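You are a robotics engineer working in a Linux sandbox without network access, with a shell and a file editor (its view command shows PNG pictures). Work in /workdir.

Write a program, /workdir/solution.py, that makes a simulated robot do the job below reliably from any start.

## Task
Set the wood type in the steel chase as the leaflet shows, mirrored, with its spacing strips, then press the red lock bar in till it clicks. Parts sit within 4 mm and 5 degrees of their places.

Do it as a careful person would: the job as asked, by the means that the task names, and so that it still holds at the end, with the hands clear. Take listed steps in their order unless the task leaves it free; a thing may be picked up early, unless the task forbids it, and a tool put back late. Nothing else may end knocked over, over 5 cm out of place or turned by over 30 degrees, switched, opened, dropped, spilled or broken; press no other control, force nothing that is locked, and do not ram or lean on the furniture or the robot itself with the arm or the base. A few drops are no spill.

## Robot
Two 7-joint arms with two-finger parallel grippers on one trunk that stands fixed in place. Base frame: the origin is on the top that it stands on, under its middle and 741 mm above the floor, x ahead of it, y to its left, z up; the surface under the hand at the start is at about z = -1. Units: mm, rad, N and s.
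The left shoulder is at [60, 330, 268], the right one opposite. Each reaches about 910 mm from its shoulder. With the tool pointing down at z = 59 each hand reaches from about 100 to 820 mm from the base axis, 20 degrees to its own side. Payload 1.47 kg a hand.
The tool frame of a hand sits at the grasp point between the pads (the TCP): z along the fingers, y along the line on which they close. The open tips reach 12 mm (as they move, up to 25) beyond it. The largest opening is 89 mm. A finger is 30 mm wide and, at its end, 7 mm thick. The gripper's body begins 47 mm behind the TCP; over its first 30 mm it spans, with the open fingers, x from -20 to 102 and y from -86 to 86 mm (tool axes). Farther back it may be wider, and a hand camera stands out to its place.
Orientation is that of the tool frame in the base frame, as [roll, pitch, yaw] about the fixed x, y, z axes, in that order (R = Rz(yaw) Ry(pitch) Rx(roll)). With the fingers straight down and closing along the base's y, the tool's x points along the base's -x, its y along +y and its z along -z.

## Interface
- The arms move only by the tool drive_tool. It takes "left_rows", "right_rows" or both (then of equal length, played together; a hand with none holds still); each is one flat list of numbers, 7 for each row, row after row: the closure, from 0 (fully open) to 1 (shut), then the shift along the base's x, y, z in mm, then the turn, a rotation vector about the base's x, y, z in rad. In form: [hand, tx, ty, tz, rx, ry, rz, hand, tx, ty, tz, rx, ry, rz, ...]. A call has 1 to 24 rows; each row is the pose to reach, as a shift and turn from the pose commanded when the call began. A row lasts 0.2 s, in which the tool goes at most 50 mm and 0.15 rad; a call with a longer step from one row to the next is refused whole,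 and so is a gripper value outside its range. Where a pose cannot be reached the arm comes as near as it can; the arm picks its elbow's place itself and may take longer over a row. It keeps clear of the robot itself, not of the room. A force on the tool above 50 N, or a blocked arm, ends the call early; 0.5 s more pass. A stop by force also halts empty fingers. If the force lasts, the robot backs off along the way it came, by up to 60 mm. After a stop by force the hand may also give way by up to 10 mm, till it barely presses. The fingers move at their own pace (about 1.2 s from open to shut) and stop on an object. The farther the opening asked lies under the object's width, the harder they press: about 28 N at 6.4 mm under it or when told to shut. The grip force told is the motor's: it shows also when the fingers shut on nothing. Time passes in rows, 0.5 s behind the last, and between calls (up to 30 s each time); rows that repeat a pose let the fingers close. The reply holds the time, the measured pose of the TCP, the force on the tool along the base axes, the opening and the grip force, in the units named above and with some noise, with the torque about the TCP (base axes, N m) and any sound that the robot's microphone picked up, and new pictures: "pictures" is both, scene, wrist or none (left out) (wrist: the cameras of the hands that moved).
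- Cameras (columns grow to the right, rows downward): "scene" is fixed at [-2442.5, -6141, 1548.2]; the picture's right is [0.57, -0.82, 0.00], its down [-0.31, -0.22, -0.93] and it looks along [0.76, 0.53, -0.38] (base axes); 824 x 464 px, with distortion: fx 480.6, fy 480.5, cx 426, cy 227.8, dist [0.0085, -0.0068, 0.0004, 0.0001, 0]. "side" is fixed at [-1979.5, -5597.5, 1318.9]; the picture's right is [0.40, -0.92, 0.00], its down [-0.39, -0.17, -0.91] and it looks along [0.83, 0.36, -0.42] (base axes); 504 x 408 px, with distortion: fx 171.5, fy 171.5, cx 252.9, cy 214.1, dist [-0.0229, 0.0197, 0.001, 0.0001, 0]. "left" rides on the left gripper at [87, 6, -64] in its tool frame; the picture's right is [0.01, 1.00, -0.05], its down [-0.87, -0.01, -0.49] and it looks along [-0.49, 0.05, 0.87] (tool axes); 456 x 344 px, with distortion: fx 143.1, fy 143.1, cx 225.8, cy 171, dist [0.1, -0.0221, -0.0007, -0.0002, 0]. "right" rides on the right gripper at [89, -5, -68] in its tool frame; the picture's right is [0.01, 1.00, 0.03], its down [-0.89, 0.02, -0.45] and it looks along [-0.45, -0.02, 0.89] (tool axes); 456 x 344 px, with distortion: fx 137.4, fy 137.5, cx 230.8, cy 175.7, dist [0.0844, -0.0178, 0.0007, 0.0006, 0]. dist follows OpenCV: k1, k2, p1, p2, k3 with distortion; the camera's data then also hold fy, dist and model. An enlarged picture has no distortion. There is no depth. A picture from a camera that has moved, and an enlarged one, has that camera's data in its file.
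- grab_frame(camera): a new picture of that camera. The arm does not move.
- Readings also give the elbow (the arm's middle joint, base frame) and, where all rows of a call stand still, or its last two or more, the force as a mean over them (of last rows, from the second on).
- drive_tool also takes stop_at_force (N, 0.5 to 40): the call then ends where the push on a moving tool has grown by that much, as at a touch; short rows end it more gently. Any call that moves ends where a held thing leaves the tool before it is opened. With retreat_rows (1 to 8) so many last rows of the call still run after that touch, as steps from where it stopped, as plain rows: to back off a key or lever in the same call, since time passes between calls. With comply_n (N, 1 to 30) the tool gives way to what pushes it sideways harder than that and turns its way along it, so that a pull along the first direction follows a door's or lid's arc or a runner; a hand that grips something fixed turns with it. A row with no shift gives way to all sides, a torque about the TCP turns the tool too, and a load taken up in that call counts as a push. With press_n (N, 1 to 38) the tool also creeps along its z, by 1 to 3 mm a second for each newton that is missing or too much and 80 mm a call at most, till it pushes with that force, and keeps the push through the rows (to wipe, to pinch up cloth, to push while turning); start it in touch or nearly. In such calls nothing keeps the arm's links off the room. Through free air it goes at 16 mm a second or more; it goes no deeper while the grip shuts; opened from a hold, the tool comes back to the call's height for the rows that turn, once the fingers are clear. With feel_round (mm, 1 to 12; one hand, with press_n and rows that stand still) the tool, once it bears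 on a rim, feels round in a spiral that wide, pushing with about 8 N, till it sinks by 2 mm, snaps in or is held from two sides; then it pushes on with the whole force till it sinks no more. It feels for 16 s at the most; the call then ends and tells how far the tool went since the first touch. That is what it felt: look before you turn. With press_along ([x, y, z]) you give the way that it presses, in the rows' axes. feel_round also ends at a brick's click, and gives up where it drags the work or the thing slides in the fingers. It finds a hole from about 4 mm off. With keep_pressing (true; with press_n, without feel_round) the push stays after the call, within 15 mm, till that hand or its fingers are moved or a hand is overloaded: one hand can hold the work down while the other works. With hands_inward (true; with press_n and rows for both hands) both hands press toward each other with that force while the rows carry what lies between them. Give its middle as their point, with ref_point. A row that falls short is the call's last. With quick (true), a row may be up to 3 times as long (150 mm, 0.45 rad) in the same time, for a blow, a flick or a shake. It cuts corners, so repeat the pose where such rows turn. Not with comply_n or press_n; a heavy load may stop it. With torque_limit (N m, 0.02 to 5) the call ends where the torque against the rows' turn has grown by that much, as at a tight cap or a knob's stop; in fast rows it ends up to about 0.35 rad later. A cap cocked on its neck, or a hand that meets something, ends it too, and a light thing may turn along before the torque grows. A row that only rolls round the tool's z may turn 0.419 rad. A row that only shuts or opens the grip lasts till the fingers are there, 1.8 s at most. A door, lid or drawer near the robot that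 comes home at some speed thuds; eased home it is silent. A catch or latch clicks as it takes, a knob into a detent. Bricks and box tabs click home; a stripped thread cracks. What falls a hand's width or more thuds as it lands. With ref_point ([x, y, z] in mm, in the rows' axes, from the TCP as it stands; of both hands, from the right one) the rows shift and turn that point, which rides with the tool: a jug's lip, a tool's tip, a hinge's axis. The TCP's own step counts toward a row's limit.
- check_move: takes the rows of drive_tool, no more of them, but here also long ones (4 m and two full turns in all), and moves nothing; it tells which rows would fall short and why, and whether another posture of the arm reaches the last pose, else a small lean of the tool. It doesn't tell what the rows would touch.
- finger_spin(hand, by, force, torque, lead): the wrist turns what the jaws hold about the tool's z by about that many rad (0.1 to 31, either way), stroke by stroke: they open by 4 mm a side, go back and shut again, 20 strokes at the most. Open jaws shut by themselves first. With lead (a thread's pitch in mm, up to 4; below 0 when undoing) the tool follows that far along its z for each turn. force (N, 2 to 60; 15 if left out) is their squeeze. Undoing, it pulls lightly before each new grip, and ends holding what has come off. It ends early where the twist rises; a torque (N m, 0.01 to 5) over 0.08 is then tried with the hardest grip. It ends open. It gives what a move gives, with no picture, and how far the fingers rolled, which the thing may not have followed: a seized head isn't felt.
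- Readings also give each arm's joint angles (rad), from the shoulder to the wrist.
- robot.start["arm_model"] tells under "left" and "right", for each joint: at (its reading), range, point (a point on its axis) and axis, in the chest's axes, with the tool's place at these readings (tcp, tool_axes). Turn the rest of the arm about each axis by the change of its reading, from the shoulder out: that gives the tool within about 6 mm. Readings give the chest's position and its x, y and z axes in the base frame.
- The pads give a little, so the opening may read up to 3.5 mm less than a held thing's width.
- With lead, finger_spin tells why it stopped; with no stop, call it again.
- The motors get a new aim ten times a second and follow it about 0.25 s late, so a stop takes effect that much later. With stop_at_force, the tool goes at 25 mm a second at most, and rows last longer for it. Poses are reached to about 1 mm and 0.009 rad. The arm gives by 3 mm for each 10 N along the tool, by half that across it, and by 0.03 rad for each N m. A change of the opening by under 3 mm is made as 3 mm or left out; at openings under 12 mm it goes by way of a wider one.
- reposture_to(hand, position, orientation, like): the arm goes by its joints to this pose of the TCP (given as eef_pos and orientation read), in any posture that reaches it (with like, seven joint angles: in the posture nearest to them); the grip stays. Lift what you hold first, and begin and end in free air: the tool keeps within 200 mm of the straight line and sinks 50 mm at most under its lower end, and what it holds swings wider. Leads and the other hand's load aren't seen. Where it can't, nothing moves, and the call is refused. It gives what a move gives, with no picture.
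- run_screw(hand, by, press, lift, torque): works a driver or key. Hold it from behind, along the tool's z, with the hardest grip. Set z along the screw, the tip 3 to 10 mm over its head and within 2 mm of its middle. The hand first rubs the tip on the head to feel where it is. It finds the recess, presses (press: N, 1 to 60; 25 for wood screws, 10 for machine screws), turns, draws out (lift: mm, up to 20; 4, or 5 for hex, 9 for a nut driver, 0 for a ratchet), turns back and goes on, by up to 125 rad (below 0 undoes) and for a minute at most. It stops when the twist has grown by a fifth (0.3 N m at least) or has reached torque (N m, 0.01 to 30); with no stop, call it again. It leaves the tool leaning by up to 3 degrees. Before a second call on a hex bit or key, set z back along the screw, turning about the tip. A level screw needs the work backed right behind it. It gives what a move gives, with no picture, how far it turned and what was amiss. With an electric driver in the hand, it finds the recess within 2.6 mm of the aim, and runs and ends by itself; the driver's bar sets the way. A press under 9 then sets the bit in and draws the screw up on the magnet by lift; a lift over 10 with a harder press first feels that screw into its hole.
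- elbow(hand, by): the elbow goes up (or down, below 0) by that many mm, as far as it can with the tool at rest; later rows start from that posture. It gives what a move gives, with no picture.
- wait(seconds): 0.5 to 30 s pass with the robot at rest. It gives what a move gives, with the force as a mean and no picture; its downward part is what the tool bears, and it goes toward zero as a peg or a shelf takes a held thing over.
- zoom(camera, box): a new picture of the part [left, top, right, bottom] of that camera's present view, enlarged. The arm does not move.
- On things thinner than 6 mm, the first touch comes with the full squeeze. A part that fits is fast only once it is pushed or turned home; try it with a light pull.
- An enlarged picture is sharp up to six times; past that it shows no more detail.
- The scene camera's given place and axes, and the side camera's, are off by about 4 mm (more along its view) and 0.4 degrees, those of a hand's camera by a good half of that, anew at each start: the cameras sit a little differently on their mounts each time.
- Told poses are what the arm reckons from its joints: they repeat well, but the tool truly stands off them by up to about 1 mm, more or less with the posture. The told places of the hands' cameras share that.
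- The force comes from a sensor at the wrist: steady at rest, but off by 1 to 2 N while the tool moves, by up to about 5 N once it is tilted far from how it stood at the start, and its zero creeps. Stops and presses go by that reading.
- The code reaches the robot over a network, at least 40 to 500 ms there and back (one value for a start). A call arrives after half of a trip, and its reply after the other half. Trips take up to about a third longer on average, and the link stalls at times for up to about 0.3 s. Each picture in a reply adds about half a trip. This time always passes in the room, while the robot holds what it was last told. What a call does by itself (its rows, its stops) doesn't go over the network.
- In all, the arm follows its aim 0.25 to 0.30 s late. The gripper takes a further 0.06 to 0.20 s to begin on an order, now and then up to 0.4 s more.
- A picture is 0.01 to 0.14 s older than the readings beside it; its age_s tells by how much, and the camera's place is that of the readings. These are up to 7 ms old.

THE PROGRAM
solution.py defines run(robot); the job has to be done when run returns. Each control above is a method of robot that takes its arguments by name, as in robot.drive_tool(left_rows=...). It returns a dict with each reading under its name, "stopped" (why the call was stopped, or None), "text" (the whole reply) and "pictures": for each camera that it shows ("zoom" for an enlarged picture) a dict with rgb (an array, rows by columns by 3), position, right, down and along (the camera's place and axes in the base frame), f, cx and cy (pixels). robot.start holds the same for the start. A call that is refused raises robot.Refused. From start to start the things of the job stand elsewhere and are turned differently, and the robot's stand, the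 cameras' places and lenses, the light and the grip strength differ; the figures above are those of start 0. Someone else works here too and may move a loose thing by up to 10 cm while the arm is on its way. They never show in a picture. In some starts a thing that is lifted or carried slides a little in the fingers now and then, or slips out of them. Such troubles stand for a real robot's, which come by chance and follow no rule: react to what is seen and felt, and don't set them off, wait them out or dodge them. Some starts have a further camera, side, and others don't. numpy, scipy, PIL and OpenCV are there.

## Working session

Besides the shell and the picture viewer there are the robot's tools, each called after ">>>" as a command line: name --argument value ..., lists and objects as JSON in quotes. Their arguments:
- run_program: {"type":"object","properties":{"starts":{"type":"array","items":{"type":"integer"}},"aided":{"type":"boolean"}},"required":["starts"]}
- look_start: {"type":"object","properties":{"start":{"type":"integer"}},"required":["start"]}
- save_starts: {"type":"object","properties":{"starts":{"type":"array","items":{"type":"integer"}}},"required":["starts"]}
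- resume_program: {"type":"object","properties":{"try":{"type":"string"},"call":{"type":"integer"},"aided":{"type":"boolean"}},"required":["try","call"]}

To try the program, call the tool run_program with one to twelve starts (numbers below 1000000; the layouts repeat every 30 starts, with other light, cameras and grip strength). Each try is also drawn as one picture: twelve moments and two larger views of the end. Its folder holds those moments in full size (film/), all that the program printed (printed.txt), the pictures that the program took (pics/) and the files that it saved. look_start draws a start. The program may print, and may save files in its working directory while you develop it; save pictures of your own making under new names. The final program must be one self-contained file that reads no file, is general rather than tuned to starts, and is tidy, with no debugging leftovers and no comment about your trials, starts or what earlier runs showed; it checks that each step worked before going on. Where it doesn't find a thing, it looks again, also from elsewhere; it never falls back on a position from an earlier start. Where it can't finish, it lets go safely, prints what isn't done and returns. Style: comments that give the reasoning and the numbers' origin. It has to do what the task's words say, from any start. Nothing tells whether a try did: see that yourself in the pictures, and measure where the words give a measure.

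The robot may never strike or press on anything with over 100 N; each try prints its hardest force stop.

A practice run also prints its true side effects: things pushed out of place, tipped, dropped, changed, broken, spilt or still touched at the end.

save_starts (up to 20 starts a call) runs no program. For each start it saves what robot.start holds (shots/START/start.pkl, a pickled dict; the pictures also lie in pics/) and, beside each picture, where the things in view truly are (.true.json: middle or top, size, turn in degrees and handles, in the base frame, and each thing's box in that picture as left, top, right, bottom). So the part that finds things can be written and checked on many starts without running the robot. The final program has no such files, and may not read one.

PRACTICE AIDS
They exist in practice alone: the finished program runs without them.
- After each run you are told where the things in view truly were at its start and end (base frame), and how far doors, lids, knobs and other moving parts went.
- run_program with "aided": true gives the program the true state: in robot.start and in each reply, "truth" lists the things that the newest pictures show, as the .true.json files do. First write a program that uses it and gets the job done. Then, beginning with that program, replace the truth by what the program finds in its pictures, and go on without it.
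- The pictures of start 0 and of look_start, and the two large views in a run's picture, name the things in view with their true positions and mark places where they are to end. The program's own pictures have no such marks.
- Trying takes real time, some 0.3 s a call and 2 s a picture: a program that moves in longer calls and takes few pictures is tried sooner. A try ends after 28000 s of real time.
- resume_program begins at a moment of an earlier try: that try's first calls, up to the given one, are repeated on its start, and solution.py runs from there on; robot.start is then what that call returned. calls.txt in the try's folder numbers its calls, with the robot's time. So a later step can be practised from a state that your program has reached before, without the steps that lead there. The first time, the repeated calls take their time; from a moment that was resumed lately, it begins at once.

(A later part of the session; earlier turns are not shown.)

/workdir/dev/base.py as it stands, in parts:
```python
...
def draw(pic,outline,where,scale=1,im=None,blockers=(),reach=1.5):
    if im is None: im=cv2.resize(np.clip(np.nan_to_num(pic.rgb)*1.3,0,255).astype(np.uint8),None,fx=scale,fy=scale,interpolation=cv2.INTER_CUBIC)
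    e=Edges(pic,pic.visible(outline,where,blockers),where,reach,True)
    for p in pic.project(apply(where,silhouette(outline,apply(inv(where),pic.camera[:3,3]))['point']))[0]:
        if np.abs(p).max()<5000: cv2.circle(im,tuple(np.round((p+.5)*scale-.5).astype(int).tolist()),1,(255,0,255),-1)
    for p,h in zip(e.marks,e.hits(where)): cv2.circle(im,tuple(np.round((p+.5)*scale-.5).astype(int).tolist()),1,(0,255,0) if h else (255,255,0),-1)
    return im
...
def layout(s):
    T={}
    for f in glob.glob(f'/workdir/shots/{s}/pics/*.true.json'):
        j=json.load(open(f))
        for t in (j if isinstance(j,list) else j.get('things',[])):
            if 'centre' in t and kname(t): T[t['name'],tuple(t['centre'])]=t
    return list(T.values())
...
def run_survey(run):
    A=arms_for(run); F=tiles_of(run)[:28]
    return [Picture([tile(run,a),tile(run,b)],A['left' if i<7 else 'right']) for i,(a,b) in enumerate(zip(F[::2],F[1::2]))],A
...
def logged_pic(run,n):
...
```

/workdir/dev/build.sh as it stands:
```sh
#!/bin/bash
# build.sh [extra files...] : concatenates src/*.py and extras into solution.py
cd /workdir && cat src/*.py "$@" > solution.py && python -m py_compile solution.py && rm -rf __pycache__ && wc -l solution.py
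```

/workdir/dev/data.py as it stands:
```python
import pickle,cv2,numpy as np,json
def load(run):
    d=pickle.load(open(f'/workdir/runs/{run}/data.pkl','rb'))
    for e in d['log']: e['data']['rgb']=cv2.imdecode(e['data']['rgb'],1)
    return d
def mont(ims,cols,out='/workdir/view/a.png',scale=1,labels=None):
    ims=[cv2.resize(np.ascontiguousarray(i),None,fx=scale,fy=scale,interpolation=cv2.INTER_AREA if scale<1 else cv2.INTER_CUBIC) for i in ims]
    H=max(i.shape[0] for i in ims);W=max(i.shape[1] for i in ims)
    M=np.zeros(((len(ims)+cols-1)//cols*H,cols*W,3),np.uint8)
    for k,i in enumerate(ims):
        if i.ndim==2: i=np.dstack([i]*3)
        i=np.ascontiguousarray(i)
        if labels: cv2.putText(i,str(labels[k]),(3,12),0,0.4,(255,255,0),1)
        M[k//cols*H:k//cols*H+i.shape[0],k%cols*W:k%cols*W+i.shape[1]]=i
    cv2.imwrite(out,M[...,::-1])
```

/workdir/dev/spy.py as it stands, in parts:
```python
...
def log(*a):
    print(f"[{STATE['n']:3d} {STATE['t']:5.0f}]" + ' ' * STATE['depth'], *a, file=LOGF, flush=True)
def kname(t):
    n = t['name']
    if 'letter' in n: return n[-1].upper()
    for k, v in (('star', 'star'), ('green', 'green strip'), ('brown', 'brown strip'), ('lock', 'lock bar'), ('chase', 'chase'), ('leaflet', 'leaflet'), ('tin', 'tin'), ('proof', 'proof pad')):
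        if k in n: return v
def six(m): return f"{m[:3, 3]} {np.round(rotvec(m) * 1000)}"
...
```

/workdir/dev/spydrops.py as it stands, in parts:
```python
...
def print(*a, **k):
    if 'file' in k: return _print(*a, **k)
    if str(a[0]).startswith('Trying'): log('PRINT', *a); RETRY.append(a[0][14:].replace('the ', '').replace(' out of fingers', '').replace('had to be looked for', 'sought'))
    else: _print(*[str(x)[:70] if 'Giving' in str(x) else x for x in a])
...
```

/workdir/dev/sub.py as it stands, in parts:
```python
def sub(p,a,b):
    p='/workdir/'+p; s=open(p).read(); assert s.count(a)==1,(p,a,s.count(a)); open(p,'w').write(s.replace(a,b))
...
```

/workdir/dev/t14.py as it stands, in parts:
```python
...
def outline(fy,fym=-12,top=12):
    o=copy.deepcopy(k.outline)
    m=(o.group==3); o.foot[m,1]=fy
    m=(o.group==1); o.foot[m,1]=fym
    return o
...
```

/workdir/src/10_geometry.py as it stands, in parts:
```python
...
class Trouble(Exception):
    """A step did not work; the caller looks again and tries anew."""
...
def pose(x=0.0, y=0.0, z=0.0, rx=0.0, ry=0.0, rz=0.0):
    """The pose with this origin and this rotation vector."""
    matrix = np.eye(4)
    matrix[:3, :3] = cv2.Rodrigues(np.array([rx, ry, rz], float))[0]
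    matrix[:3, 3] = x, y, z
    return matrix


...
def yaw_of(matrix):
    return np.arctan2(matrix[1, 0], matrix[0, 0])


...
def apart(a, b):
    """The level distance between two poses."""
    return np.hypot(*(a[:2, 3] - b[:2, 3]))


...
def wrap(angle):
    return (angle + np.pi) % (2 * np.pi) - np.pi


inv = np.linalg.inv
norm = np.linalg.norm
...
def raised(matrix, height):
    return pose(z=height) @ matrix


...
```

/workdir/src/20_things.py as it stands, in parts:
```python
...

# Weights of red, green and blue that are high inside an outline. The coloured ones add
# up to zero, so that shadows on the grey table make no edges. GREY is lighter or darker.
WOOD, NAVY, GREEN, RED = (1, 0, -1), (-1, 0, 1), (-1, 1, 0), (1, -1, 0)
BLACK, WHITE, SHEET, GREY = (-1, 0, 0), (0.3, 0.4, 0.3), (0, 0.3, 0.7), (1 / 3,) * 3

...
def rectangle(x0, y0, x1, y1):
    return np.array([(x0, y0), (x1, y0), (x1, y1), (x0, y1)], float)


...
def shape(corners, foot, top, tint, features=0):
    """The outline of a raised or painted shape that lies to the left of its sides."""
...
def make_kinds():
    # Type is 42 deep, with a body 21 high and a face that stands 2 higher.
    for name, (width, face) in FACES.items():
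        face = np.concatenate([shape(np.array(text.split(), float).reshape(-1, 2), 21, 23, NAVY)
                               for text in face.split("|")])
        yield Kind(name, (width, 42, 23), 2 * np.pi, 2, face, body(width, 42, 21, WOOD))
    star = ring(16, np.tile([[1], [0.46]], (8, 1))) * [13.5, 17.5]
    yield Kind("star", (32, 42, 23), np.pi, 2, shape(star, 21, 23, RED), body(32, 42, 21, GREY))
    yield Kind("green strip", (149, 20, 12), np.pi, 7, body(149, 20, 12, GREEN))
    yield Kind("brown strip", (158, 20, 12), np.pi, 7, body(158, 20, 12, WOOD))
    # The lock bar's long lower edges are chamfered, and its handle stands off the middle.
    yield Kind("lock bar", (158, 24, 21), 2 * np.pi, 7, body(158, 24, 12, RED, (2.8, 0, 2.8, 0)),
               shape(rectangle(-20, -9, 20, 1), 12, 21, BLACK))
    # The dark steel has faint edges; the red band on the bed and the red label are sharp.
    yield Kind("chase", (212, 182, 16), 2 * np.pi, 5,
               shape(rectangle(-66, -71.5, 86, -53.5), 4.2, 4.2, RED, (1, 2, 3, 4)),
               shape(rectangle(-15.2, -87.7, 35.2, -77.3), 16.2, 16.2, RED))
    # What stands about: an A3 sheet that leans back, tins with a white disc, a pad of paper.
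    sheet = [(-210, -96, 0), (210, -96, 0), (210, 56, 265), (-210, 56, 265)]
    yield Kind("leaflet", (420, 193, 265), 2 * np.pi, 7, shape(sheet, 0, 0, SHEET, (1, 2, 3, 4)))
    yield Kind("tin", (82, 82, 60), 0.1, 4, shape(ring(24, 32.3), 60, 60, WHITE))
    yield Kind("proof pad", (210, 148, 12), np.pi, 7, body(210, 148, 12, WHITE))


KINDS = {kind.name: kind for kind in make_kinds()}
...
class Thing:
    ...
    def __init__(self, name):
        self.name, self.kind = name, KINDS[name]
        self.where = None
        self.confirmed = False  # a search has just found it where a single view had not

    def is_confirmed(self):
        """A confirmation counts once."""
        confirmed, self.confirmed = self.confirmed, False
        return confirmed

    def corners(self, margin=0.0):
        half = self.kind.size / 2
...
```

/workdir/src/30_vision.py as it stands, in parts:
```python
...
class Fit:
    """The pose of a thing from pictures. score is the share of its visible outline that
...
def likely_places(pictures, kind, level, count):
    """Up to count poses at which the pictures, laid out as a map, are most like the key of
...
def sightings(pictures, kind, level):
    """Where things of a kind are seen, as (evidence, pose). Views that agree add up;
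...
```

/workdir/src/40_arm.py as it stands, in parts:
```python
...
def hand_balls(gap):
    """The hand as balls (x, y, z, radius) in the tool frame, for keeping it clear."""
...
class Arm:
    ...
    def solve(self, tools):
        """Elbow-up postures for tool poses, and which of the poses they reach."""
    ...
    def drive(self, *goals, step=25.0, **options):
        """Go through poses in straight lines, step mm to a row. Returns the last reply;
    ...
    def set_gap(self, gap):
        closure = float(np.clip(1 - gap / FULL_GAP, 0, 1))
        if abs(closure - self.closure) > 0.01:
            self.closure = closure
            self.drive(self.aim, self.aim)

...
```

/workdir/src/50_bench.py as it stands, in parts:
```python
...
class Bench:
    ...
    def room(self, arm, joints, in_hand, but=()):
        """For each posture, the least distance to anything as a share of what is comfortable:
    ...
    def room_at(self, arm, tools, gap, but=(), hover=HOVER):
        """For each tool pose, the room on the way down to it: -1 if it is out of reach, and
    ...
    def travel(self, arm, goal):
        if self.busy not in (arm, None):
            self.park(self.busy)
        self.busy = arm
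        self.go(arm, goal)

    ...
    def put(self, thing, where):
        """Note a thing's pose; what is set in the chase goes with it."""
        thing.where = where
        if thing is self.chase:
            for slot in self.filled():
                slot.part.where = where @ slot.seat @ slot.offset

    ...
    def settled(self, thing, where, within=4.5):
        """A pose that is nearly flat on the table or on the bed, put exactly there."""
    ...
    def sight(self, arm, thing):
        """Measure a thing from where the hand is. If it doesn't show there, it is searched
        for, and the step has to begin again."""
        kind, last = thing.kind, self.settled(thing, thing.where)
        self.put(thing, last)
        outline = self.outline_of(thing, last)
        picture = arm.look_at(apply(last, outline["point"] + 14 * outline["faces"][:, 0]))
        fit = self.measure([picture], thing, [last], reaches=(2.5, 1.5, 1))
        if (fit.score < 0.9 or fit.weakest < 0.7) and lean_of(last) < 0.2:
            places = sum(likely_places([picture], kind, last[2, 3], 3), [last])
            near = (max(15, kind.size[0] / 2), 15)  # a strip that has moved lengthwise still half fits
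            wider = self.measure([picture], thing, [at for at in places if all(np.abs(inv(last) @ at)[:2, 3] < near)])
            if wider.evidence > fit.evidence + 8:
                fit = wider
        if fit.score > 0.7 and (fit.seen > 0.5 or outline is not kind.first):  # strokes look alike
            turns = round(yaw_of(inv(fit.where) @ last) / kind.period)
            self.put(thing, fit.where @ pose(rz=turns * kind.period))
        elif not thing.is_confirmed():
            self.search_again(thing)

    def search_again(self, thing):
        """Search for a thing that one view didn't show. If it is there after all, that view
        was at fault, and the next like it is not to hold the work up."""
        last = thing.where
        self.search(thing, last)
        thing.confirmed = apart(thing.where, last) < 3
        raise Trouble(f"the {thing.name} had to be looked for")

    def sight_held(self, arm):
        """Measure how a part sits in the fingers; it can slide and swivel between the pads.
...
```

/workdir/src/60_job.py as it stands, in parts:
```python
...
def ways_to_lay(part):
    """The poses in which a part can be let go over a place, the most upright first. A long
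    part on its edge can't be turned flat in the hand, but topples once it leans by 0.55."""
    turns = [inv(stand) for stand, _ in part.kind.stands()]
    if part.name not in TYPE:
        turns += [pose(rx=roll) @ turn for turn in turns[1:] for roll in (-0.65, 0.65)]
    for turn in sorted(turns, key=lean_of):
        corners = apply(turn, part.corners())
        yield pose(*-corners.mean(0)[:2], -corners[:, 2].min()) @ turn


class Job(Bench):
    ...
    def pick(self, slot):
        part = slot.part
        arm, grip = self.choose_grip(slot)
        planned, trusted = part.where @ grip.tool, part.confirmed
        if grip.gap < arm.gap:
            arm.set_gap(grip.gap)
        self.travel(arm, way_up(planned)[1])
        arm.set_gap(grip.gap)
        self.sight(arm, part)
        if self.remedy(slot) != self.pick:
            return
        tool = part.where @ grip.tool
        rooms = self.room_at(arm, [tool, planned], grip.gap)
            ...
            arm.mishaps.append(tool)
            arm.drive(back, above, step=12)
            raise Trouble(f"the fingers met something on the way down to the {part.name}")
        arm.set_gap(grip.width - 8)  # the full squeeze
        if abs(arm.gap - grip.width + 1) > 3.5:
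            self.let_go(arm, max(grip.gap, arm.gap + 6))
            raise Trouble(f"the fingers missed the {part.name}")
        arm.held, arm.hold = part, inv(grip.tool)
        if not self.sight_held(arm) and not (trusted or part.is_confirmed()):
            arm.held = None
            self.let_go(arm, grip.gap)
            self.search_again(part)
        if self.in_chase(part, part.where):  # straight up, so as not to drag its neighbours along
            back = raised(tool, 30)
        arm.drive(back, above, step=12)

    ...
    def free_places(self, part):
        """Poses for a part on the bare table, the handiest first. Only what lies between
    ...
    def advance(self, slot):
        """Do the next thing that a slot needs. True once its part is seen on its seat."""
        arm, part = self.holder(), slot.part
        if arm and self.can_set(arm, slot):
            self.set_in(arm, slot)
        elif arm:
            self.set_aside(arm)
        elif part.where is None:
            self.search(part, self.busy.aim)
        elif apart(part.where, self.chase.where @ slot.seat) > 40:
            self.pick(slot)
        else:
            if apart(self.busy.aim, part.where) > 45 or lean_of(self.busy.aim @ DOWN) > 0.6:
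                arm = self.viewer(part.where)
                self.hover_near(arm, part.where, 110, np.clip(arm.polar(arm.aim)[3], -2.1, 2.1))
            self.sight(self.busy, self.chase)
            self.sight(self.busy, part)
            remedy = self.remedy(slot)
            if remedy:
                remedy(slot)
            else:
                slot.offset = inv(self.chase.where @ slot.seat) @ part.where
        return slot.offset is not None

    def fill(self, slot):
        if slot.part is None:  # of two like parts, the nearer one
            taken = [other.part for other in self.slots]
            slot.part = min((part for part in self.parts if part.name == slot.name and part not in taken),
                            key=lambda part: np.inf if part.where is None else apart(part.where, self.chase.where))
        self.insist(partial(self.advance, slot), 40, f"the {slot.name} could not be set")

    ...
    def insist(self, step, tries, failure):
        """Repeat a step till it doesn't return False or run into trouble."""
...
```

```bash
cd /workdir/dev; cat > t32.py <<'E'
from base import *
S=[(r,n,logged_pic(r,n)[0],w,m) for r,n,w,m in pickle.load(open('/tmp/locks.pkl','rb'))]
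k=KINDS['lock bar']
for dims,top,t in(((-20,-9,20,1),21,1),((-19.5,-9.7,19.5,1.7),20,1),((-19.5,-9.7,19.5,1.7),20,.25),((-19.5,-9.5,19.5,1.5),20,.25),((-20,-10,20,2),20,.25),((-19.5,-9.7,19.5,1.7),19.5,.25),((-19.5,-9.7,19.5,1.7),20,.15)):
    o=np.concatenate([k.first,shape(rectangle(*dims),12,top,(-t,0,0))])
    D=[];SC=[];WK=[]
    for r,n,p,w,m in S:
        f=[Fit([p],o,w@pose(rz=h),(5,5,.7,.003,.003,.1),(2.5,1.5,1),glare=True) for h in(0,np.pi)]
        D.append(f[0].evidence-f[1].evidence);SC.append((f[0].score,f[1].score));WK.append((f[0].weakest,f[1].weakest))
    print(dims,top,t,np.percentile(D,[0,5,25,50]),np.percentile(SC,[0,50,100],axis=0).T.ravel(),np.percentile(WK,[0,50,100],axis=0).T.ravel())
E
python t32.py
```

```text
(-20, -9, 20, 1) 21 1 [-32.   -4.    4.5  12. ] [0.67 0.84 1.   0.62 0.78 1.  ] [0.   0.5  1.   0.   0.36 1.  ]
(-19.5, -9.7, 19.5, 1.7) 20 1 [-16.   0.  20.  31.] [0.74 0.94 1.   0.6  0.8  1.  ] [0.   0.83 1.   0.   0.42 1.  ]
(-19.5, -9.7, 19.5, 1.7) 20 0.25 [ 0.   20.35 38.5  50.  ] [0.76 0.94 1.   0.55 0.71 1.  ] [0.   0.82 1.   0.   0.14 1.  ]
(-19.5, -9.5, 19.5, 1.5) 20 0.25 [ 0.   23.35 44.25 54.5 ] [0.76 0.95 1.   0.55 0.71 1.  ] [0.   0.84 1.   0.   0.13 1.  ]
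(-20, -10, 20, 2) 20 0.25 [ 0.  13.8 30.  41.5] [0.74 0.9  1.   0.56 0.71 1.  ] [0.   0.73 1.   0.   0.13 1.  ]
(-19.5, -9.7, 19.5, 1.7) 19.5 0.25 [ 0.  17.8 36.5 50. ] [0.76 0.94 1.   0.54 0.71 1.  ] [0.   0.82 1.   0.   0.13 1.  ]
(-19.5, -9.7, 19.5, 1.7) 20 0.15 [ 0.   17.35 34.5  45.  ] [0.76 0.9  1.   0.55 0.71 1.  ] [0.   0.73 1.   0.   0.14 1.  ]
```

```bash
cd /workdir/dev; cat > t33.py <<'E'
from base import *
S=[(r,n,logged_pic(r,n)[0],w,m) for r,n,w,m in pickle.load(open('/tmp/locks.pkl','rb'))]
k=KINDS['lock bar']
o=np.concatenate([k.first,shape(rectangle(-19.5,-9.5,19.5,1.5),12,20,(-.25,0,0))])
R=[]
for r,n,p,w,m in S:
    f=[Fit([p],o,w@pose(rz=h),(5,5,.7,.003,.003,.1),(2.5,1.5,1),glare=True) for h in(0,np.pi)]
    R.append((f[0].evidence-f[1].evidence,r,n,f[0].score,f[0].weakest,draw(p,o,f[0].where)))
R.sort(key=lambda r:r[0])
for r in R[:9]: print(r[:5])
mont([r[5] for r in R[:9]],3)
E
python t33.py
```

```text
(np.int64(0), '020_start11', 639, np.float64(1.0), np.float64(1.0))
(np.int64(10), '019_start7', 408, np.float64(0.9558823529411765), np.float64(0.75))
(np.int64(10), '021_start16', 747, np.float64(0.7608695652173914), np.float64(0.0))
(np.int64(22), '018_start6', 535, np.float64(0.853448275862069), np.float64(0.5526315789473685))
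(np.int64(25), '015_start3', 459, np.float64(0.9090909090909091), np.float64(0.6111111111111112))
(np.int64(29), '018_start3', 413, np.float64(0.8461538461538461), np.float64(0.6052631578947368))
(np.int64(30), '018_start6', 523, np.float64(0.896551724137931), np.float64(0.6842105263157895))
(np.int64(30), '018_start8', 518, np.float64(0.8362068965517241), np.float64(0.5))
(np.int64(30), '019_start1', 453, np.float64(0.9661016949152542), np.float64(0.8947368421052632))
```

View /workdir/view/a.png

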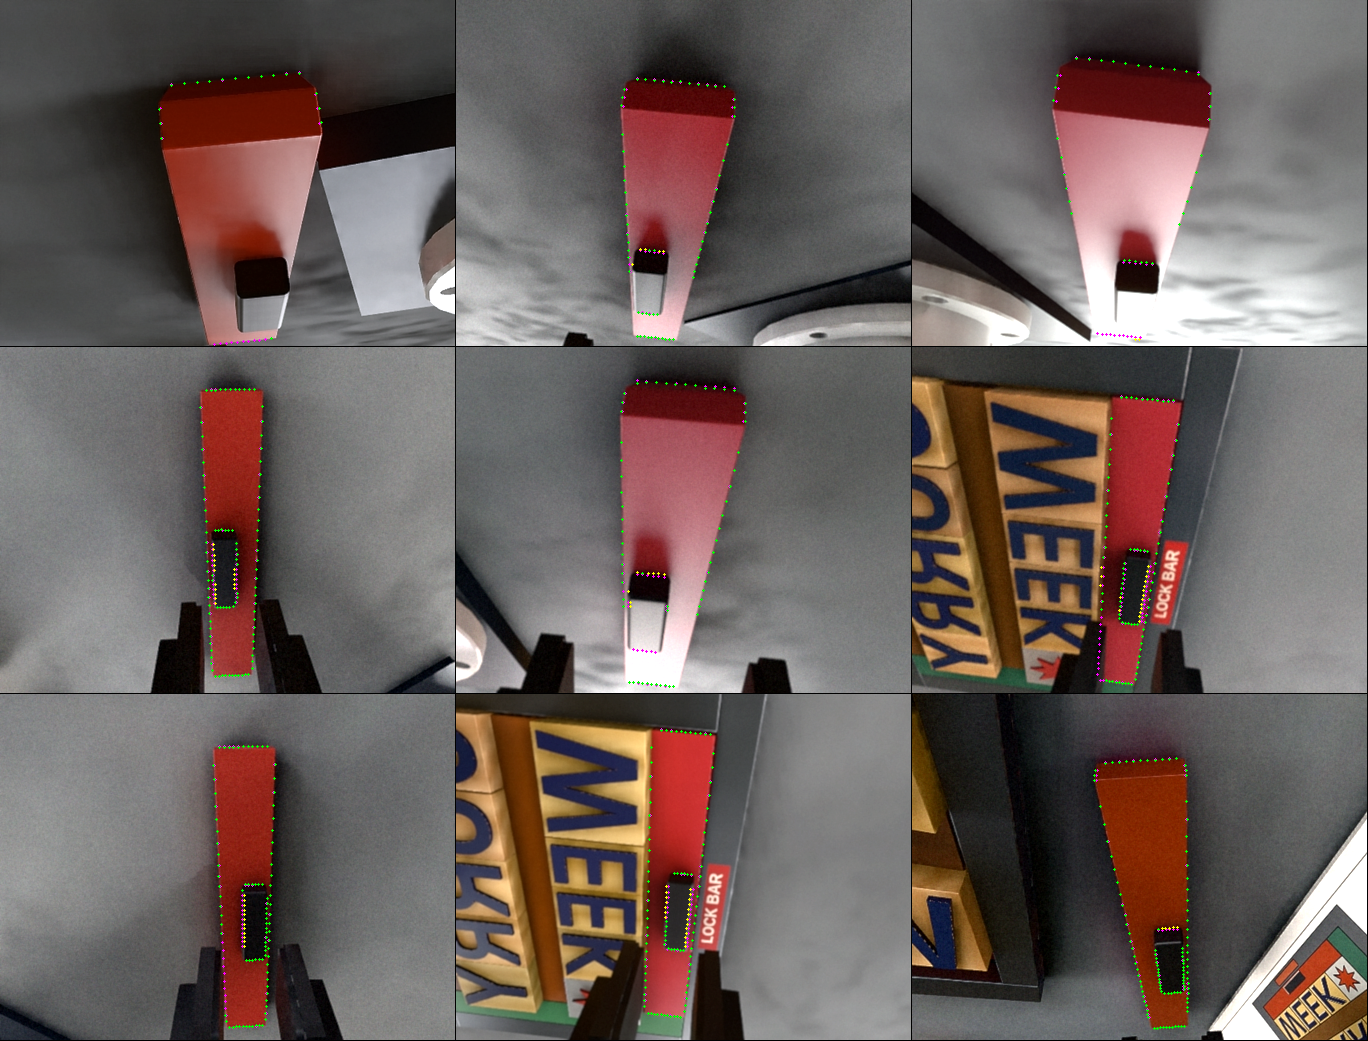

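```bash
cd /workdir/dev; cat > /tmp/e.py <<'E'
from sub import *
sub('src/20_things.py','''# Weights of red, green and blue that are high inside an outline. The coloured ones add
# up to zero, so that shadows on the grey table make no edges. GREY is lighter or darker.''','''# Weights of red, green and blue that are high inside an outline. The coloured ones add
# up to zero, so that shadows on the grey table make no edges. GREY is lighter or darker.
# BLACK is weak, or the grain in bright red paint would pass for its edges.''')
sub('src/20_things.py','BLACK, WHITE, SHEET, GREY = (-1, 0, 0),','BLACK, WHITE, SHEET, GREY = (-0.25, 0, 0),')
sub('src/20_things.py','shape(rectangle(-20, -9, 20, 1), 12, 21, BLACK))','shape(rectangle(-19.5, -9.5, 19.5, 1.5), 12, 20, BLACK))')
sub('src/20_things.py','''    # The lock bar's long lower edges are chamfered, and its handle stands off the middle.''','''    # The lock bar's long lower edges are chamfered, and its rounded handle stands off the middle.''')
sub('src/20_things.py','''
    def is_confirmed(self):
        """A confirmation counts once."""
        confirmed, self.confirmed = self.confirmed, False
        return confirmed
''','')
sub('src/50_bench.py','''        kind, last = thing.kind, self.settled(thing, thing.where)
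        self.put(thing, last)
''','''        kind, last = thing.kind, self.settled(thing, thing.where)
        trusted, thing.confirmed = thing.confirmed, False
        self.put(thing, last)
''')
sub('src/50_bench.py','        elif not thing.is_confirmed():\n','        elif not trusted:\n')
sub('src/50_bench.py','places = sum(likely_places([picture], kind, last[2, 3], 3), [last])','places = sum(likely_places([picture], kind, last[2, 3], 3), [last, last @ pose(rz=np.pi)])')
sub('src/50_bench.py','thing.confirmed = apart(thing.where, last) < 3','thing.confirmed = norm(((thing.where - last) @ thing.kind.middle)[:3, 3]) < 3')
sub('src/60_job.py','if not self.sight_held(arm) and not (trusted or part.is_confirmed()):','if not self.sight_held(arm) and not trusted:')
sub('src/60_job.py','''    part on its edge can't be turned flat in the hand, but topples once it leans by 0.55."""''','''    part on its edge can't be turned flat in the hand, so it is let go leaning as far as the
    fingers allow: it is balanced at 0.55, but can bounce back upright from 0.65."""''')
sub('src/60_job.py','for roll in (-0.65, 0.65)]','for roll in np.outer((0.95, 0.85, 0.75), (-1, 1)).flat]')
E
PYTHONPATH=. python /tmp/e.py; cat t25.py; cat par
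```

```text
from base import *
import os
# map errors after the first survey, for runs
for run in sys.argv[1:]:
    s=int(run.split('start')[1]); pics,A=run_survey(run)
    J=Job(types.SimpleNamespace(start=A['left'].robot.start)); J.busy=J.arms[0]; J.recognise(pics)
    T=layout(s%30 if s%30!=4 else 34); out=[]
    for th in J.things:
        if th.where is None: out.append(f'{th.name}:MISSING'); continue
        L=[t for t in T if kname(t)==th.name]
        ev=max([e for e,w in sightings(pics,th.kind,0) if apart(w,th.where)<5],default=0) if th.name in BYSTANDERS else None
        d=min([norm(th.where[:2,3]-t['centre'][:2]) for t in L],default=-1)
        if ev is not None and th.name not in 'AT' or d>12: out.append(f'{th.name}{th.where[:2,3].round()} {np.degrees(yaw_of(th.where)):.0f} d{d:.0f} ev{ev or 0:.1f}')
    print(run,*out,sep=' | ')
#!/bin/bash
# par script arg: runs two halves in parallel
export OMP_NUM_THREADS=1 OPENBLAS_NUM_THREADS=1 OPENCV_FOR_THREADS_NUM=1
python $1 $2 0/2 ${@:3} > /tmp/p0.txt 2>&1 &
python $1 $2 1/2 ${@:3} > /tmp/p1.txt 2>&1
wait; cat /tmp/p0.txt /tmp/p1.txt | sort -k2,3 | head -${H:-60}
```

```bash
cd /workdir/dev; cat > /tmp/e.py <<'E'
from sub import *
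sub('src/20_things.py','''        self.confirmed = False  # a search has just found it where a single view had not
''','''        self.trust = 0  # how many more single views may fail to show it where a search found it

    def is_trusted(self):
        self.trust -= 1
        return self.trust >= 0
''')
sub('src/50_bench.py','''        trusted, thing.confirmed = thing.confirmed, False
''','')
sub('src/50_bench.py','        elif not trusted:\n','        elif not thing.is_trusted():\n')
sub('src/50_bench.py','thing.confirmed = norm(((thing.where - last) @ thing.kind.middle)[:3, 3]) < 3','thing.trust = 3 if norm(((thing.where - last) @ thing.kind.middle)[:3, 3]) < 3 else 0')
sub('src/50_bench.py','''was at fault, and the next like it is not to hold the work up."""''','''was at fault, and the three that it may take to pick it up are not to hold the work up."""''')
sub('src/60_job.py','''        planned, trusted = part.where @ grip.tool, part.confirmed
''','''        planned = part.where @ grip.tool
''')
sub('src/60_job.py','if not self.sight_held(arm) and not trusted:','if not self.sight_held(arm) and not part.is_trusted():')
sub('src/60_job.py','''            self.search_again(part)
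        if self.in_chase''','''            self.search_again(part)
        part.trust = 0
        if self.in_chase''')
sub('src/60_job.py','''                slot.offset = inv(self.chase.where @ slot.seat) @ part.where
        return''','''                slot.offset, part.trust = inv(self.chase.where @ slot.seat) @ part.where, 0
        return''')
E
PYTHONPATH=. python /tmp/e.py; grep -n "confirmed" ../src/*.py spy.py
cat > t34.py <<'E'
from base import *
runs=sorted(r.split('/')[-1] for r in glob.glob('/workdir/runs/01[89]_*')+glob.glob('/workdir/runs/02*_*'))
i,n=map(int,sys.argv[2].split('/'))
for run in runs[i::n]:
    s=int(run.split('start')[1])
    try: pics,A=run_survey(run)
    except Exception as e: continue
    t=[t for t in layout(s) if kname(t)=='lock bar']
    if not t: continue
    S=sorted(sightings(pics,KINDS['lock bar'],0),key=lambda e:-e[0]); S=[e for e in S if norm(e[1][:2,3]-t[0]['centre'][:2])<20]
    print('x',run,len(S),[(round(e,2),round(np.degrees(wrap(yaw_of(w)-np.radians(t[0]['yaw']))))) for e,w in S])
E
./par t34.py x | sed 's/np.float64//g'
```

```text
x 018_start0 2 [((2.25), 0), ((2.18), 0)]
x 018_start1 3 [((3.39), 0), ((3.34), 0), ((3.16), 0)]
x 018_start2 5 [((1.8), 0), ((1.23), 0), ((1.21), 0), ((1.17), 0), ((1.13), 0)]
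x 018_start5 6 [((4.13), 0), ((3.98), 0), ((3.93), 0), ((3.7), 0), ((3.68), 0), ((3.35), 0)]
x 018_start6 6 [((4.42), 0), ((4.31), 0), ((4.27), 0), ((4.16), 0), ((3.61), 0), ((3.57), 0)]
x 018_start7 8 [((4.84), 0), ((4.52), 0), ((4.39), 0), ((4.36), 0), ((4.34), 0), ((4.2), 0), ((4.0), 0), ((3.92), 0)]
x 018_start8 4 [((3.16), 0), ((2.72), 0), ((2.43), 0), ((2.05), 0)]
x 019_start0 2 [((2.29), 0), ((2.28), 0)]
x 019_start1 3 [((3.25), 0), ((3.24), 0), ((3.07), -1)]
x 019_start14 5 [((4.31), 0), ((4.23), 0), ((3.98), 0), ((3.76), 0), ((3.58), 0)]
x 019_start20 6 [((4.33), 0), ((4.24), 0), ((4.22), 0), ((3.84), 1), ((3.54), 0), ((3.54), 0)]
x 019_start21 6 [((4.77), 0), ((4.65), 0), ((4.59), 0), ((4.5), 0), ((4.14), -1), ((4.06), 0)]
x 019_start22 3 [((2.73), 0), ((2.3), 0), ((2.23), 0)]
x 019_start5 6 [((3.84), 0), ((3.76), 0), ((3.67), 0), ((3.39), 0), ((3.13), 0), ((3.08), 180)]
x 019_start7 8 [((5.75), 0), ((5.52), 0), ((5.5), 0), ((5.48), 0), ((5.34), 0), ((5.29), 0), ((5.21), 0), ((4.81), 0)]
x 020_start10 7 [((3.98), 0), ((3.79), 0), ((3.78), 0), ((3.72), 0), ((3.28), 0), ((3.27), 0), ((3.2), 0)]
x 020_start11 7 [((1.95), 1), ((1.89), 0), ((1.71), 0), ((1.59), 0), ((1.58), 0), ((1.54), 0), ((1.51), 0)]
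x 020_start12 4 [((3.24), 0), ((3.23), 0), ((3.19), 0), ((2.77), -180)]
x 020_start13 8 [((5.2), 0), ((5.08), 0), ((5.02), 0), ((4.89), 0), ((4.79), 0), ((4.4), 0), ((4.33), 0), ((4.19), 0)]
x 020_start15 3 [((2.73), 1), ((2.35), 1), ((2.07), 1)]
x 020_start16 7 [((4.7), 0), ((4.68), 0), ((4.64), 0), ((4.18), 1), ((3.84), 0), ((3.79), -180), ((3.77), 1)]
x 020_start17 6 [((4.37), 0), ((4.32), 0), ((4.2), 0), ((3.91), 0), ((3.54), 0), ((3.51), 0)]
x 020_start9 7 [((6.14), 0), ((6.01), 0), ((5.97), 0), ((5.9), 0), ((5.8), 0), ((5.72), 0), ((5.55), 0)]
x 021_start12 4 [((2.52), 0), ((2.43), 0), ((1.98), -180), ((1.8), -180)]
x 021_start15 3 [((2.71), 1), ((2.38), 1), ((2.16), 1)]
x 021_start16 6 [((4.65), 0), ((4.65), 0), ((4.63), 0), ((4.09), 1), ((3.8), 0), ((3.73), 1)]
x 021_start17 6 [((4.39), 0), ((4.33), 0), ((4.33), 0), ((4.08), 0), ((3.6), 0), ((3.58), -180)]
x 021_start18 6 [((1.87), 0), ((1.72), 0), ((1.43), 0), ((1.43), 0), ((1.41), 180), ((1.39), 0)]
x 021_start19 2 [((2.48), -1), ((2.27), -1)]
x 021_start23 2 [((2.41), 0), ((2.4), 0)]
x 021_start34 2 [((2.52), 0), ((2.49), 0)]
```

```bash
cd /workdir/dev; cat > edge.py <<'E'


# test: long parts only, each stood on its edge twice
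_set_in = Job.set_in; DROPPED = {}; RNG = [None]
def _drop(self, arm, slot):
    if RNG[0] is None: RNG[0] = np.random.default_rng(int(abs(self.chase.where[0, 3])))
    rng = RNG[0]; n = DROPPED.get(id(slot), 0)
    if n >= (3 if slot.name == 'lock bar' else 1): return _set_in(self, arm, slot)
    DROPPED[id(slot)] = n + 1; part = arm.held; P = self.free_places(part)
    for _ in range(200):
        s = (-1, 1, rng.choice([-1, 1]))[n] if slot.name == 'lock bar' else rng.choice([-1, 1])
        at = raised(P[rng.integers(min(len(P), 600))], rng.uniform(25, 45) + 25 * (n == 2)) @ pose(rx=s * 1.14)
        if self.room_at(arm, [at @ inv(arm.hold)], arm.gap + 14, hover=0)[0] > .7: break
    else: return _set_in(self, arm, slot)
    self.travel(arm, at @ inv(arm.hold))
    at2 = at @ pose(rx=s * 0.2); at2[2, 3] += 20
    with suppress(Trouble, self.robot.Refused):
        if self.room(arm, arm.solve([at2 @ inv(arm.hold)])[0], hand_balls(arm.gap + 14))[0] > .7: arm.drive(at2 @ inv(arm.hold), step=8)
    arm.held = part.where = None; arm.set_gap(arm.gap + 12); log('DROP', part.name, six(at))
    arm.drive(arm.aim @ pose(z=-25))
    raise Trouble(f"DROP {part.name[:5]}")
Job.set_in = _drop
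def _work(self):
    self.insist(self.make_ready, 5, "x")
    for i in (0, 1, -1): self.fill(self.slots[i])
Job.work = _work
E
cat spy.py edge.py > spyedge.py; ./build.sh dev/spyedge.py
```

```text
1861 solution.py
```

>>> run_program --starts '[15,0,22,24]' --aided true

```text
start 15: the program ran to its end; ended at 1145 s after 736 calls; force stops 0; side effects: none; picture: runs/022_start15/film.png
truly, at the start (base frame, mm): steel chase middle [337.0, -155.0, 4.0], turned -47.0 degrees; green spacing strip middle [668.0, -380.0, 2.0], turned -148.0 degrees; brown spacing strip middle [-65.0, 141.0, 2.0], turned -10.0 degrees; brown spacing strip middle [149.0, 142.0, 2.0], turned -42.0 degrees; wood letter c middle [505.0, -111.0, 8.0], turned -17.0 degrees; wood letter u middle [117.0, -79.0, 8.0], turned -80.0 degrees; wood letter r middle [277.0, 85.0, 8.0], turned 74.0 degrees; wood letter r middle [168.0, -349.0, 8.0], turned -37.0 degrees; wood letter y middle [218.0, -272.0, 8.0], turned 52.0 degrees; wood letter w middle [36.0, -81.0, 8.0], turned -141.0 degrees; wood letter e middle [108.0, -196.0, 8.0], turned -6.0 degrees; wood letter e middle [117.0, 66.0, 8.0], turned -105.0 degrees; wood letter k middle [593.0, -390.0, 8.0], turned 125.0 degrees; star block middle [261.0, 4.0, 8.0], turned -152.0 degrees; lock bar middle [496.0, -516.0, 7.0], turned -107.0 degrees; leaflet middle [509.0, 124.0, 129.0], turned -47.0 degrees
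truly, at the end (base frame, mm): steel chase middle [320.0, -130.0, 4.0], turned -47.0 degrees; green spacing strip middle [266.0, -71.0, 6.0], turned 133.0 degrees; brown spacing strip middle [-65.0, 141.0, 2.0], turned -10.0 degrees; brown spacing strip middle [375.0, -94.0, 6.0], turned 133.0 degrees; wood letter c middle [505.0, -111.0, 8.0], turned -17.0 degrees; wood letter u middle [117.0, -79.0, 8.0], turned -80.0 degrees; wood letter r middle [277.0, 85.0, 8.0], turned 74.0 degrees; wood letter r middle [168.0, -349.0, 8.0], turned -37.0 degrees; wood letter y middle [218.0, -272.0, 8.0], turned 52.0 degrees; wood letter w middle [36.0, -81.0, 8.0], turned -141.0 degrees; wood letter e middle [108.0, -196.0, 8.0], turned -6.0 degrees; wood letter e middle [122.0, 60.0, 8.0], turned -105.0 degrees; wood letter k middle [593.0, -390.0, 8.0], turned 125.0 degrees; star block middle [261.0, 4.0, 8.0], turned -152.0 degrees; lock bar middle [479.0, -296.0, 8.0], turned 125.0 degrees
Giving up: the lock bar could not be set. Still to do: set the Y, set 
R: DROP green. DROP brown. DROP lock .x2 lock bar sought.x4 fingers missed lock bar.x3 lock bar sought. fingers missed lock bar. lock bar sought.x3 something lay where lock bar was to be laid down.x21
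set 2 real 1208 cpu 130

start 0: the program ran to its end; ended at 986 s after 529 calls; force stops 1, the hardest at 50 N; side effects: none; picture: runs/022_start0/film.png
truly, at the start (base frame, mm): steel chase middle [280.0, -153.0, 7.0], turned -176.0 degrees; green spacing strip middle [425.0, 66.0, 5.0], turned 160.0 degrees; brown spacing strip middle [265.0, 178.0, 5.0], turned 67.0 degrees; brown spacing strip middle [254.0, -640.0, 5.0], turned 160.0 degrees; wood letter c middle [200.0, -405.0, 11.0], turned 136.0 degrees; wood letter u middle [467.0, 192.0, 11.0], turned -28.0 degrees; wood letter r middle [373.0, 217.0, 11.0], turned 130.0 degrees; wood letter r middle [446.0, -175.0, 11.0], turned 53.0 degrees; wood letter y middle [440.0, 349.0, 11.0], turned 126.0 degrees; wood letter e middle [293.0, -493.0, 11.0], turned 156.0 degrees; wood letter k middle [399.0, -301.0, 11.0], turned -137.0 degrees; star block middle [283.0, 40.0, 11.0], turned 7.0 degrees; lock bar middle [472.0, -505.0, 10.0], turned 153.0 degrees; wood letter t middle [376.0, -358.0, 11.0], turned -120.0 degrees; leaflet middle [612.0, -93.0, 132.0], turned -87.0 degrees; wood letter a middle [299.0, -297.0, 11.0], turned -109.0 degrees
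truly, at the end (base frame, mm): steel chase middle [280.0, -153.0, 7.0], turned -176.0 degrees; green spacing strip middle [359.0, -148.0, 9.0], turned 4.0 degrees; brown spacing strip middle [274.0, -218.0, 9.0], turned -176.0 degrees; brown spacing strip middle [254.0, -640.0, 5.0], turned 160.0 degrees; wood letter c middle [200.0, -405.0, 11.0], turned 136.0 degrees; wood letter u middle [467.0, 192.0, 11.0], turned -28.0 degrees; wood letter r middle [373.0, 217.0, 11.0], turned 130.0 degrees; wood letter r middle [446.0, -175.0, 11.0], turned 53.0 degrees; wood letter y middle [440.0, 349.0, 11.0], turned 126.0 degrees; wood letter e middle [120.0, -11.0, 11.0], turned 150.0 degrees; wood letter e middle [293.0, -493.0, 11.0], turned 156.0 degrees; wood letter k middle [399.0, -301.0, 11.0], turned -137.0 degrees; star block middle [283.0, 40.0, 11.0], turned 7.0 degrees; lock bar middle [266.0, -92.0, 15.0], turned -176.0 degrees
The forme is set, and the lock bar has clicked.
R: DROP green. green strip caught on something. DROP brown. DROP lock . lock bar sought. fingers missed lock bar. lock bar sought.x2 lock bar lies otherwise than it seemed. fingers missed lock bar.x2 right arm has no clear way.x2 lock bar lies otherwise than it seemed. DROP lock . no hand can get at lock bar.x2 lock bar sought.
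set 3 real 892 cpu 99

start 22: the program ran to its end; ended at 428 s after 220 calls; force stops 0; side effects: none; picture: runs/022_start22/film.png
truly, at the start (base frame, mm): steel chase middle [231.0, -188.0, 8.0], turned -83.0 degrees; green spacing strip middle [313.0, -399.0, 6.0], turned -156.0 degrees; brown spacing strip middle [326.0, 47.0, 6.0], turned 92.0 degrees; brown spacing strip middle [235.0, 267.0, 6.0], turned 109.0 degrees; wood letter c middle [114.0, -488.0, 11.0], turned -94.0 degrees; wood letter u middle [62.0, -561.0, 11.0], turned 73.0 degrees; wood letter r middle [41.0, -90.0, 11.0], turned -72.0 degrees; wood letter r middle [-73.0, 65.0, 11.0], turned -169.0 degrees; wood letter y middle [71.0, -194.0, 11.0], turned -29.0 degrees; wood letter w middle [108.0, 125.0, 11.0], turned 42.0 degrees; wood letter e middle [220.0, 112.0, 11.0], turned -145.0 degrees; wood letter e middle [138.0, 20.0, 11.0], turned -129.0 degrees; wood letter k middle [83.0, -412.0, 11.0], turned 111.0 degrees; star block middle [201.0, -38.0, 11.0], turned 162.0 degrees; lock bar middle [361.0, -679.0, 10.0], turned 36.0 degrees; leaflet middle [501.0, -146.0, 132.0], turned -83.0 degrees
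truly, at the end (base frame, mm): steel chase middle [231.0, -188.0, 8.0], turned -83.0 degrees; green spacing strip middle [222.0, -109.0, 10.0], turned 97.0 degrees; brown spacing strip middle [297.0, -190.0, 10.0], turned -83.0 degrees; brown spacing strip middle [235.0, 267.0, 6.0], turned 109.0 degrees; wood letter c middle [114.0, -488.0, 11.0], turned -94.0 degrees; wood letter u middle [62.0, -561.0, 11.0], turned 73.0 degrees; wood letter r middle [41.0, -90.0, 11.0], turned -72.0 degrees; wood letter r middle [-73.0, 65.0, 11.0], turned -169.0 degrees; wood letter y middle [71.0, -194.0, 11.0], turned -29.0 degrees; wood letter w middle [108.0, 125.0, 11.0], turned 42.0 degrees; wood letter e middle [220.0, 112.0, 11.0], turned -145.0 degrees; wood letter e middle [138.0, 20.0, 11.0], turned -129.0 degrees; wood letter k middle [83.0, -412.0, 11.0], turned 111.0 degrees; star block middle [201.0, -38.0, 11.0], turned 162.0 degrees; lock bar middle [170.0, -205.0, 16.0], turned -83.0 degrees
The forme is set, and the lock bar has clicked.
R: DROP green. DROP brown.
set 3 real 440 cpu 53

start 24: the program ran to its end; ended at 758 s after 397 calls; force stops 0; side effects: none; picture: runs/022_start24/film.png
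truly, at the start (base frame, mm): steel chase middle [353.0, -135.0, 6.0], turned -95.0 degrees; green spacing strip middle [479.0, -377.0, 4.0], turned 154.0 degrees; brown spacing strip middle [302.0, 44.0, 4.0], turned 18.0 degrees; brown spacing strip middle [309.0, 361.0, 4.0], turned 77.0 degrees; wood letter c middle [213.0, -424.0, 10.0], turned 46.0 degrees; wood letter u middle [409.0, 276.0, 10.0], turned -85.0 degrees; wood letter r middle [193.0, -360.0, 10.0], turned -132.0 degrees; wood letter r middle [362.0, -558.0, 10.0], turned -173.0 degrees; wood letter y middle [141.0, -150.0, 10.0], turned 120.0 degrees; wood letter w middle [155.0, -233.0, 10.0], turned -16.0 degrees; wood letter e middle [462.0, -596.0, 10.0], turned 82.0 degrees; wood letter k middle [481.0, 35.0, 10.0], turned 35.0 degrees; star block middle [472.0, 138.0, 10.0], turned 57.0 degrees; lock bar middle [224.0, -631.0, 9.0], turned -10.0 degrees; wood letter t middle [398.0, -378.0, 10.0], turned -74.0 degrees; wood letter a middle [310.0, -364.0, 10.0], turned -92.0 degrees
truly, at the end (base frame, mm): steel chase middle [294.0, -129.0, 6.0], turned -95.0 degrees; green spacing strip middle [300.0, -49.0, 8.0], turned 85.0 degrees; brown spacing strip middle [357.0, -145.0, 8.0], turned -95.0 degrees; brown spacing strip middle [309.0, 362.0, 4.0], turned 77.0 degrees; wood letter c middle [213.0, -424.0, 10.0], turned 46.0 degrees; wood letter u middle [409.0, 276.0, 10.0], turned -85.0 degrees; wood letter r middle [193.0, -360.0, 10.0], turned -132.0 degrees; wood letter r middle [362.0, -558.0, 10.0], turned -173.0 degrees; wood letter y middle [141.0, -150.0, 10.0], turned 120.0 degrees; wood letter w middle [155.0, -233.0, 10.0], turned -16.0 degrees; wood letter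 e middle [134.0, -19.0, 10.0], turned 4.0 degrees; wood letter e middle [462.0, -596.0, 10.0], turned 82.0 degrees; wood letter k middle [481.0, 35.0, 10.0], turned 35.0 degrees; star block middle [472.0, 138.0, 10.0], turned 57.0 degrees; lock bar middle [231.0, -133.0, 14.0], turned -95.0 degrees
The forme is set, and the lock bar has clicked.
R: views of chase don't agree. DROP green. DROP brown. DROP lock .x3 lock bar slipped.
set 3 real 729 cpu 77
```

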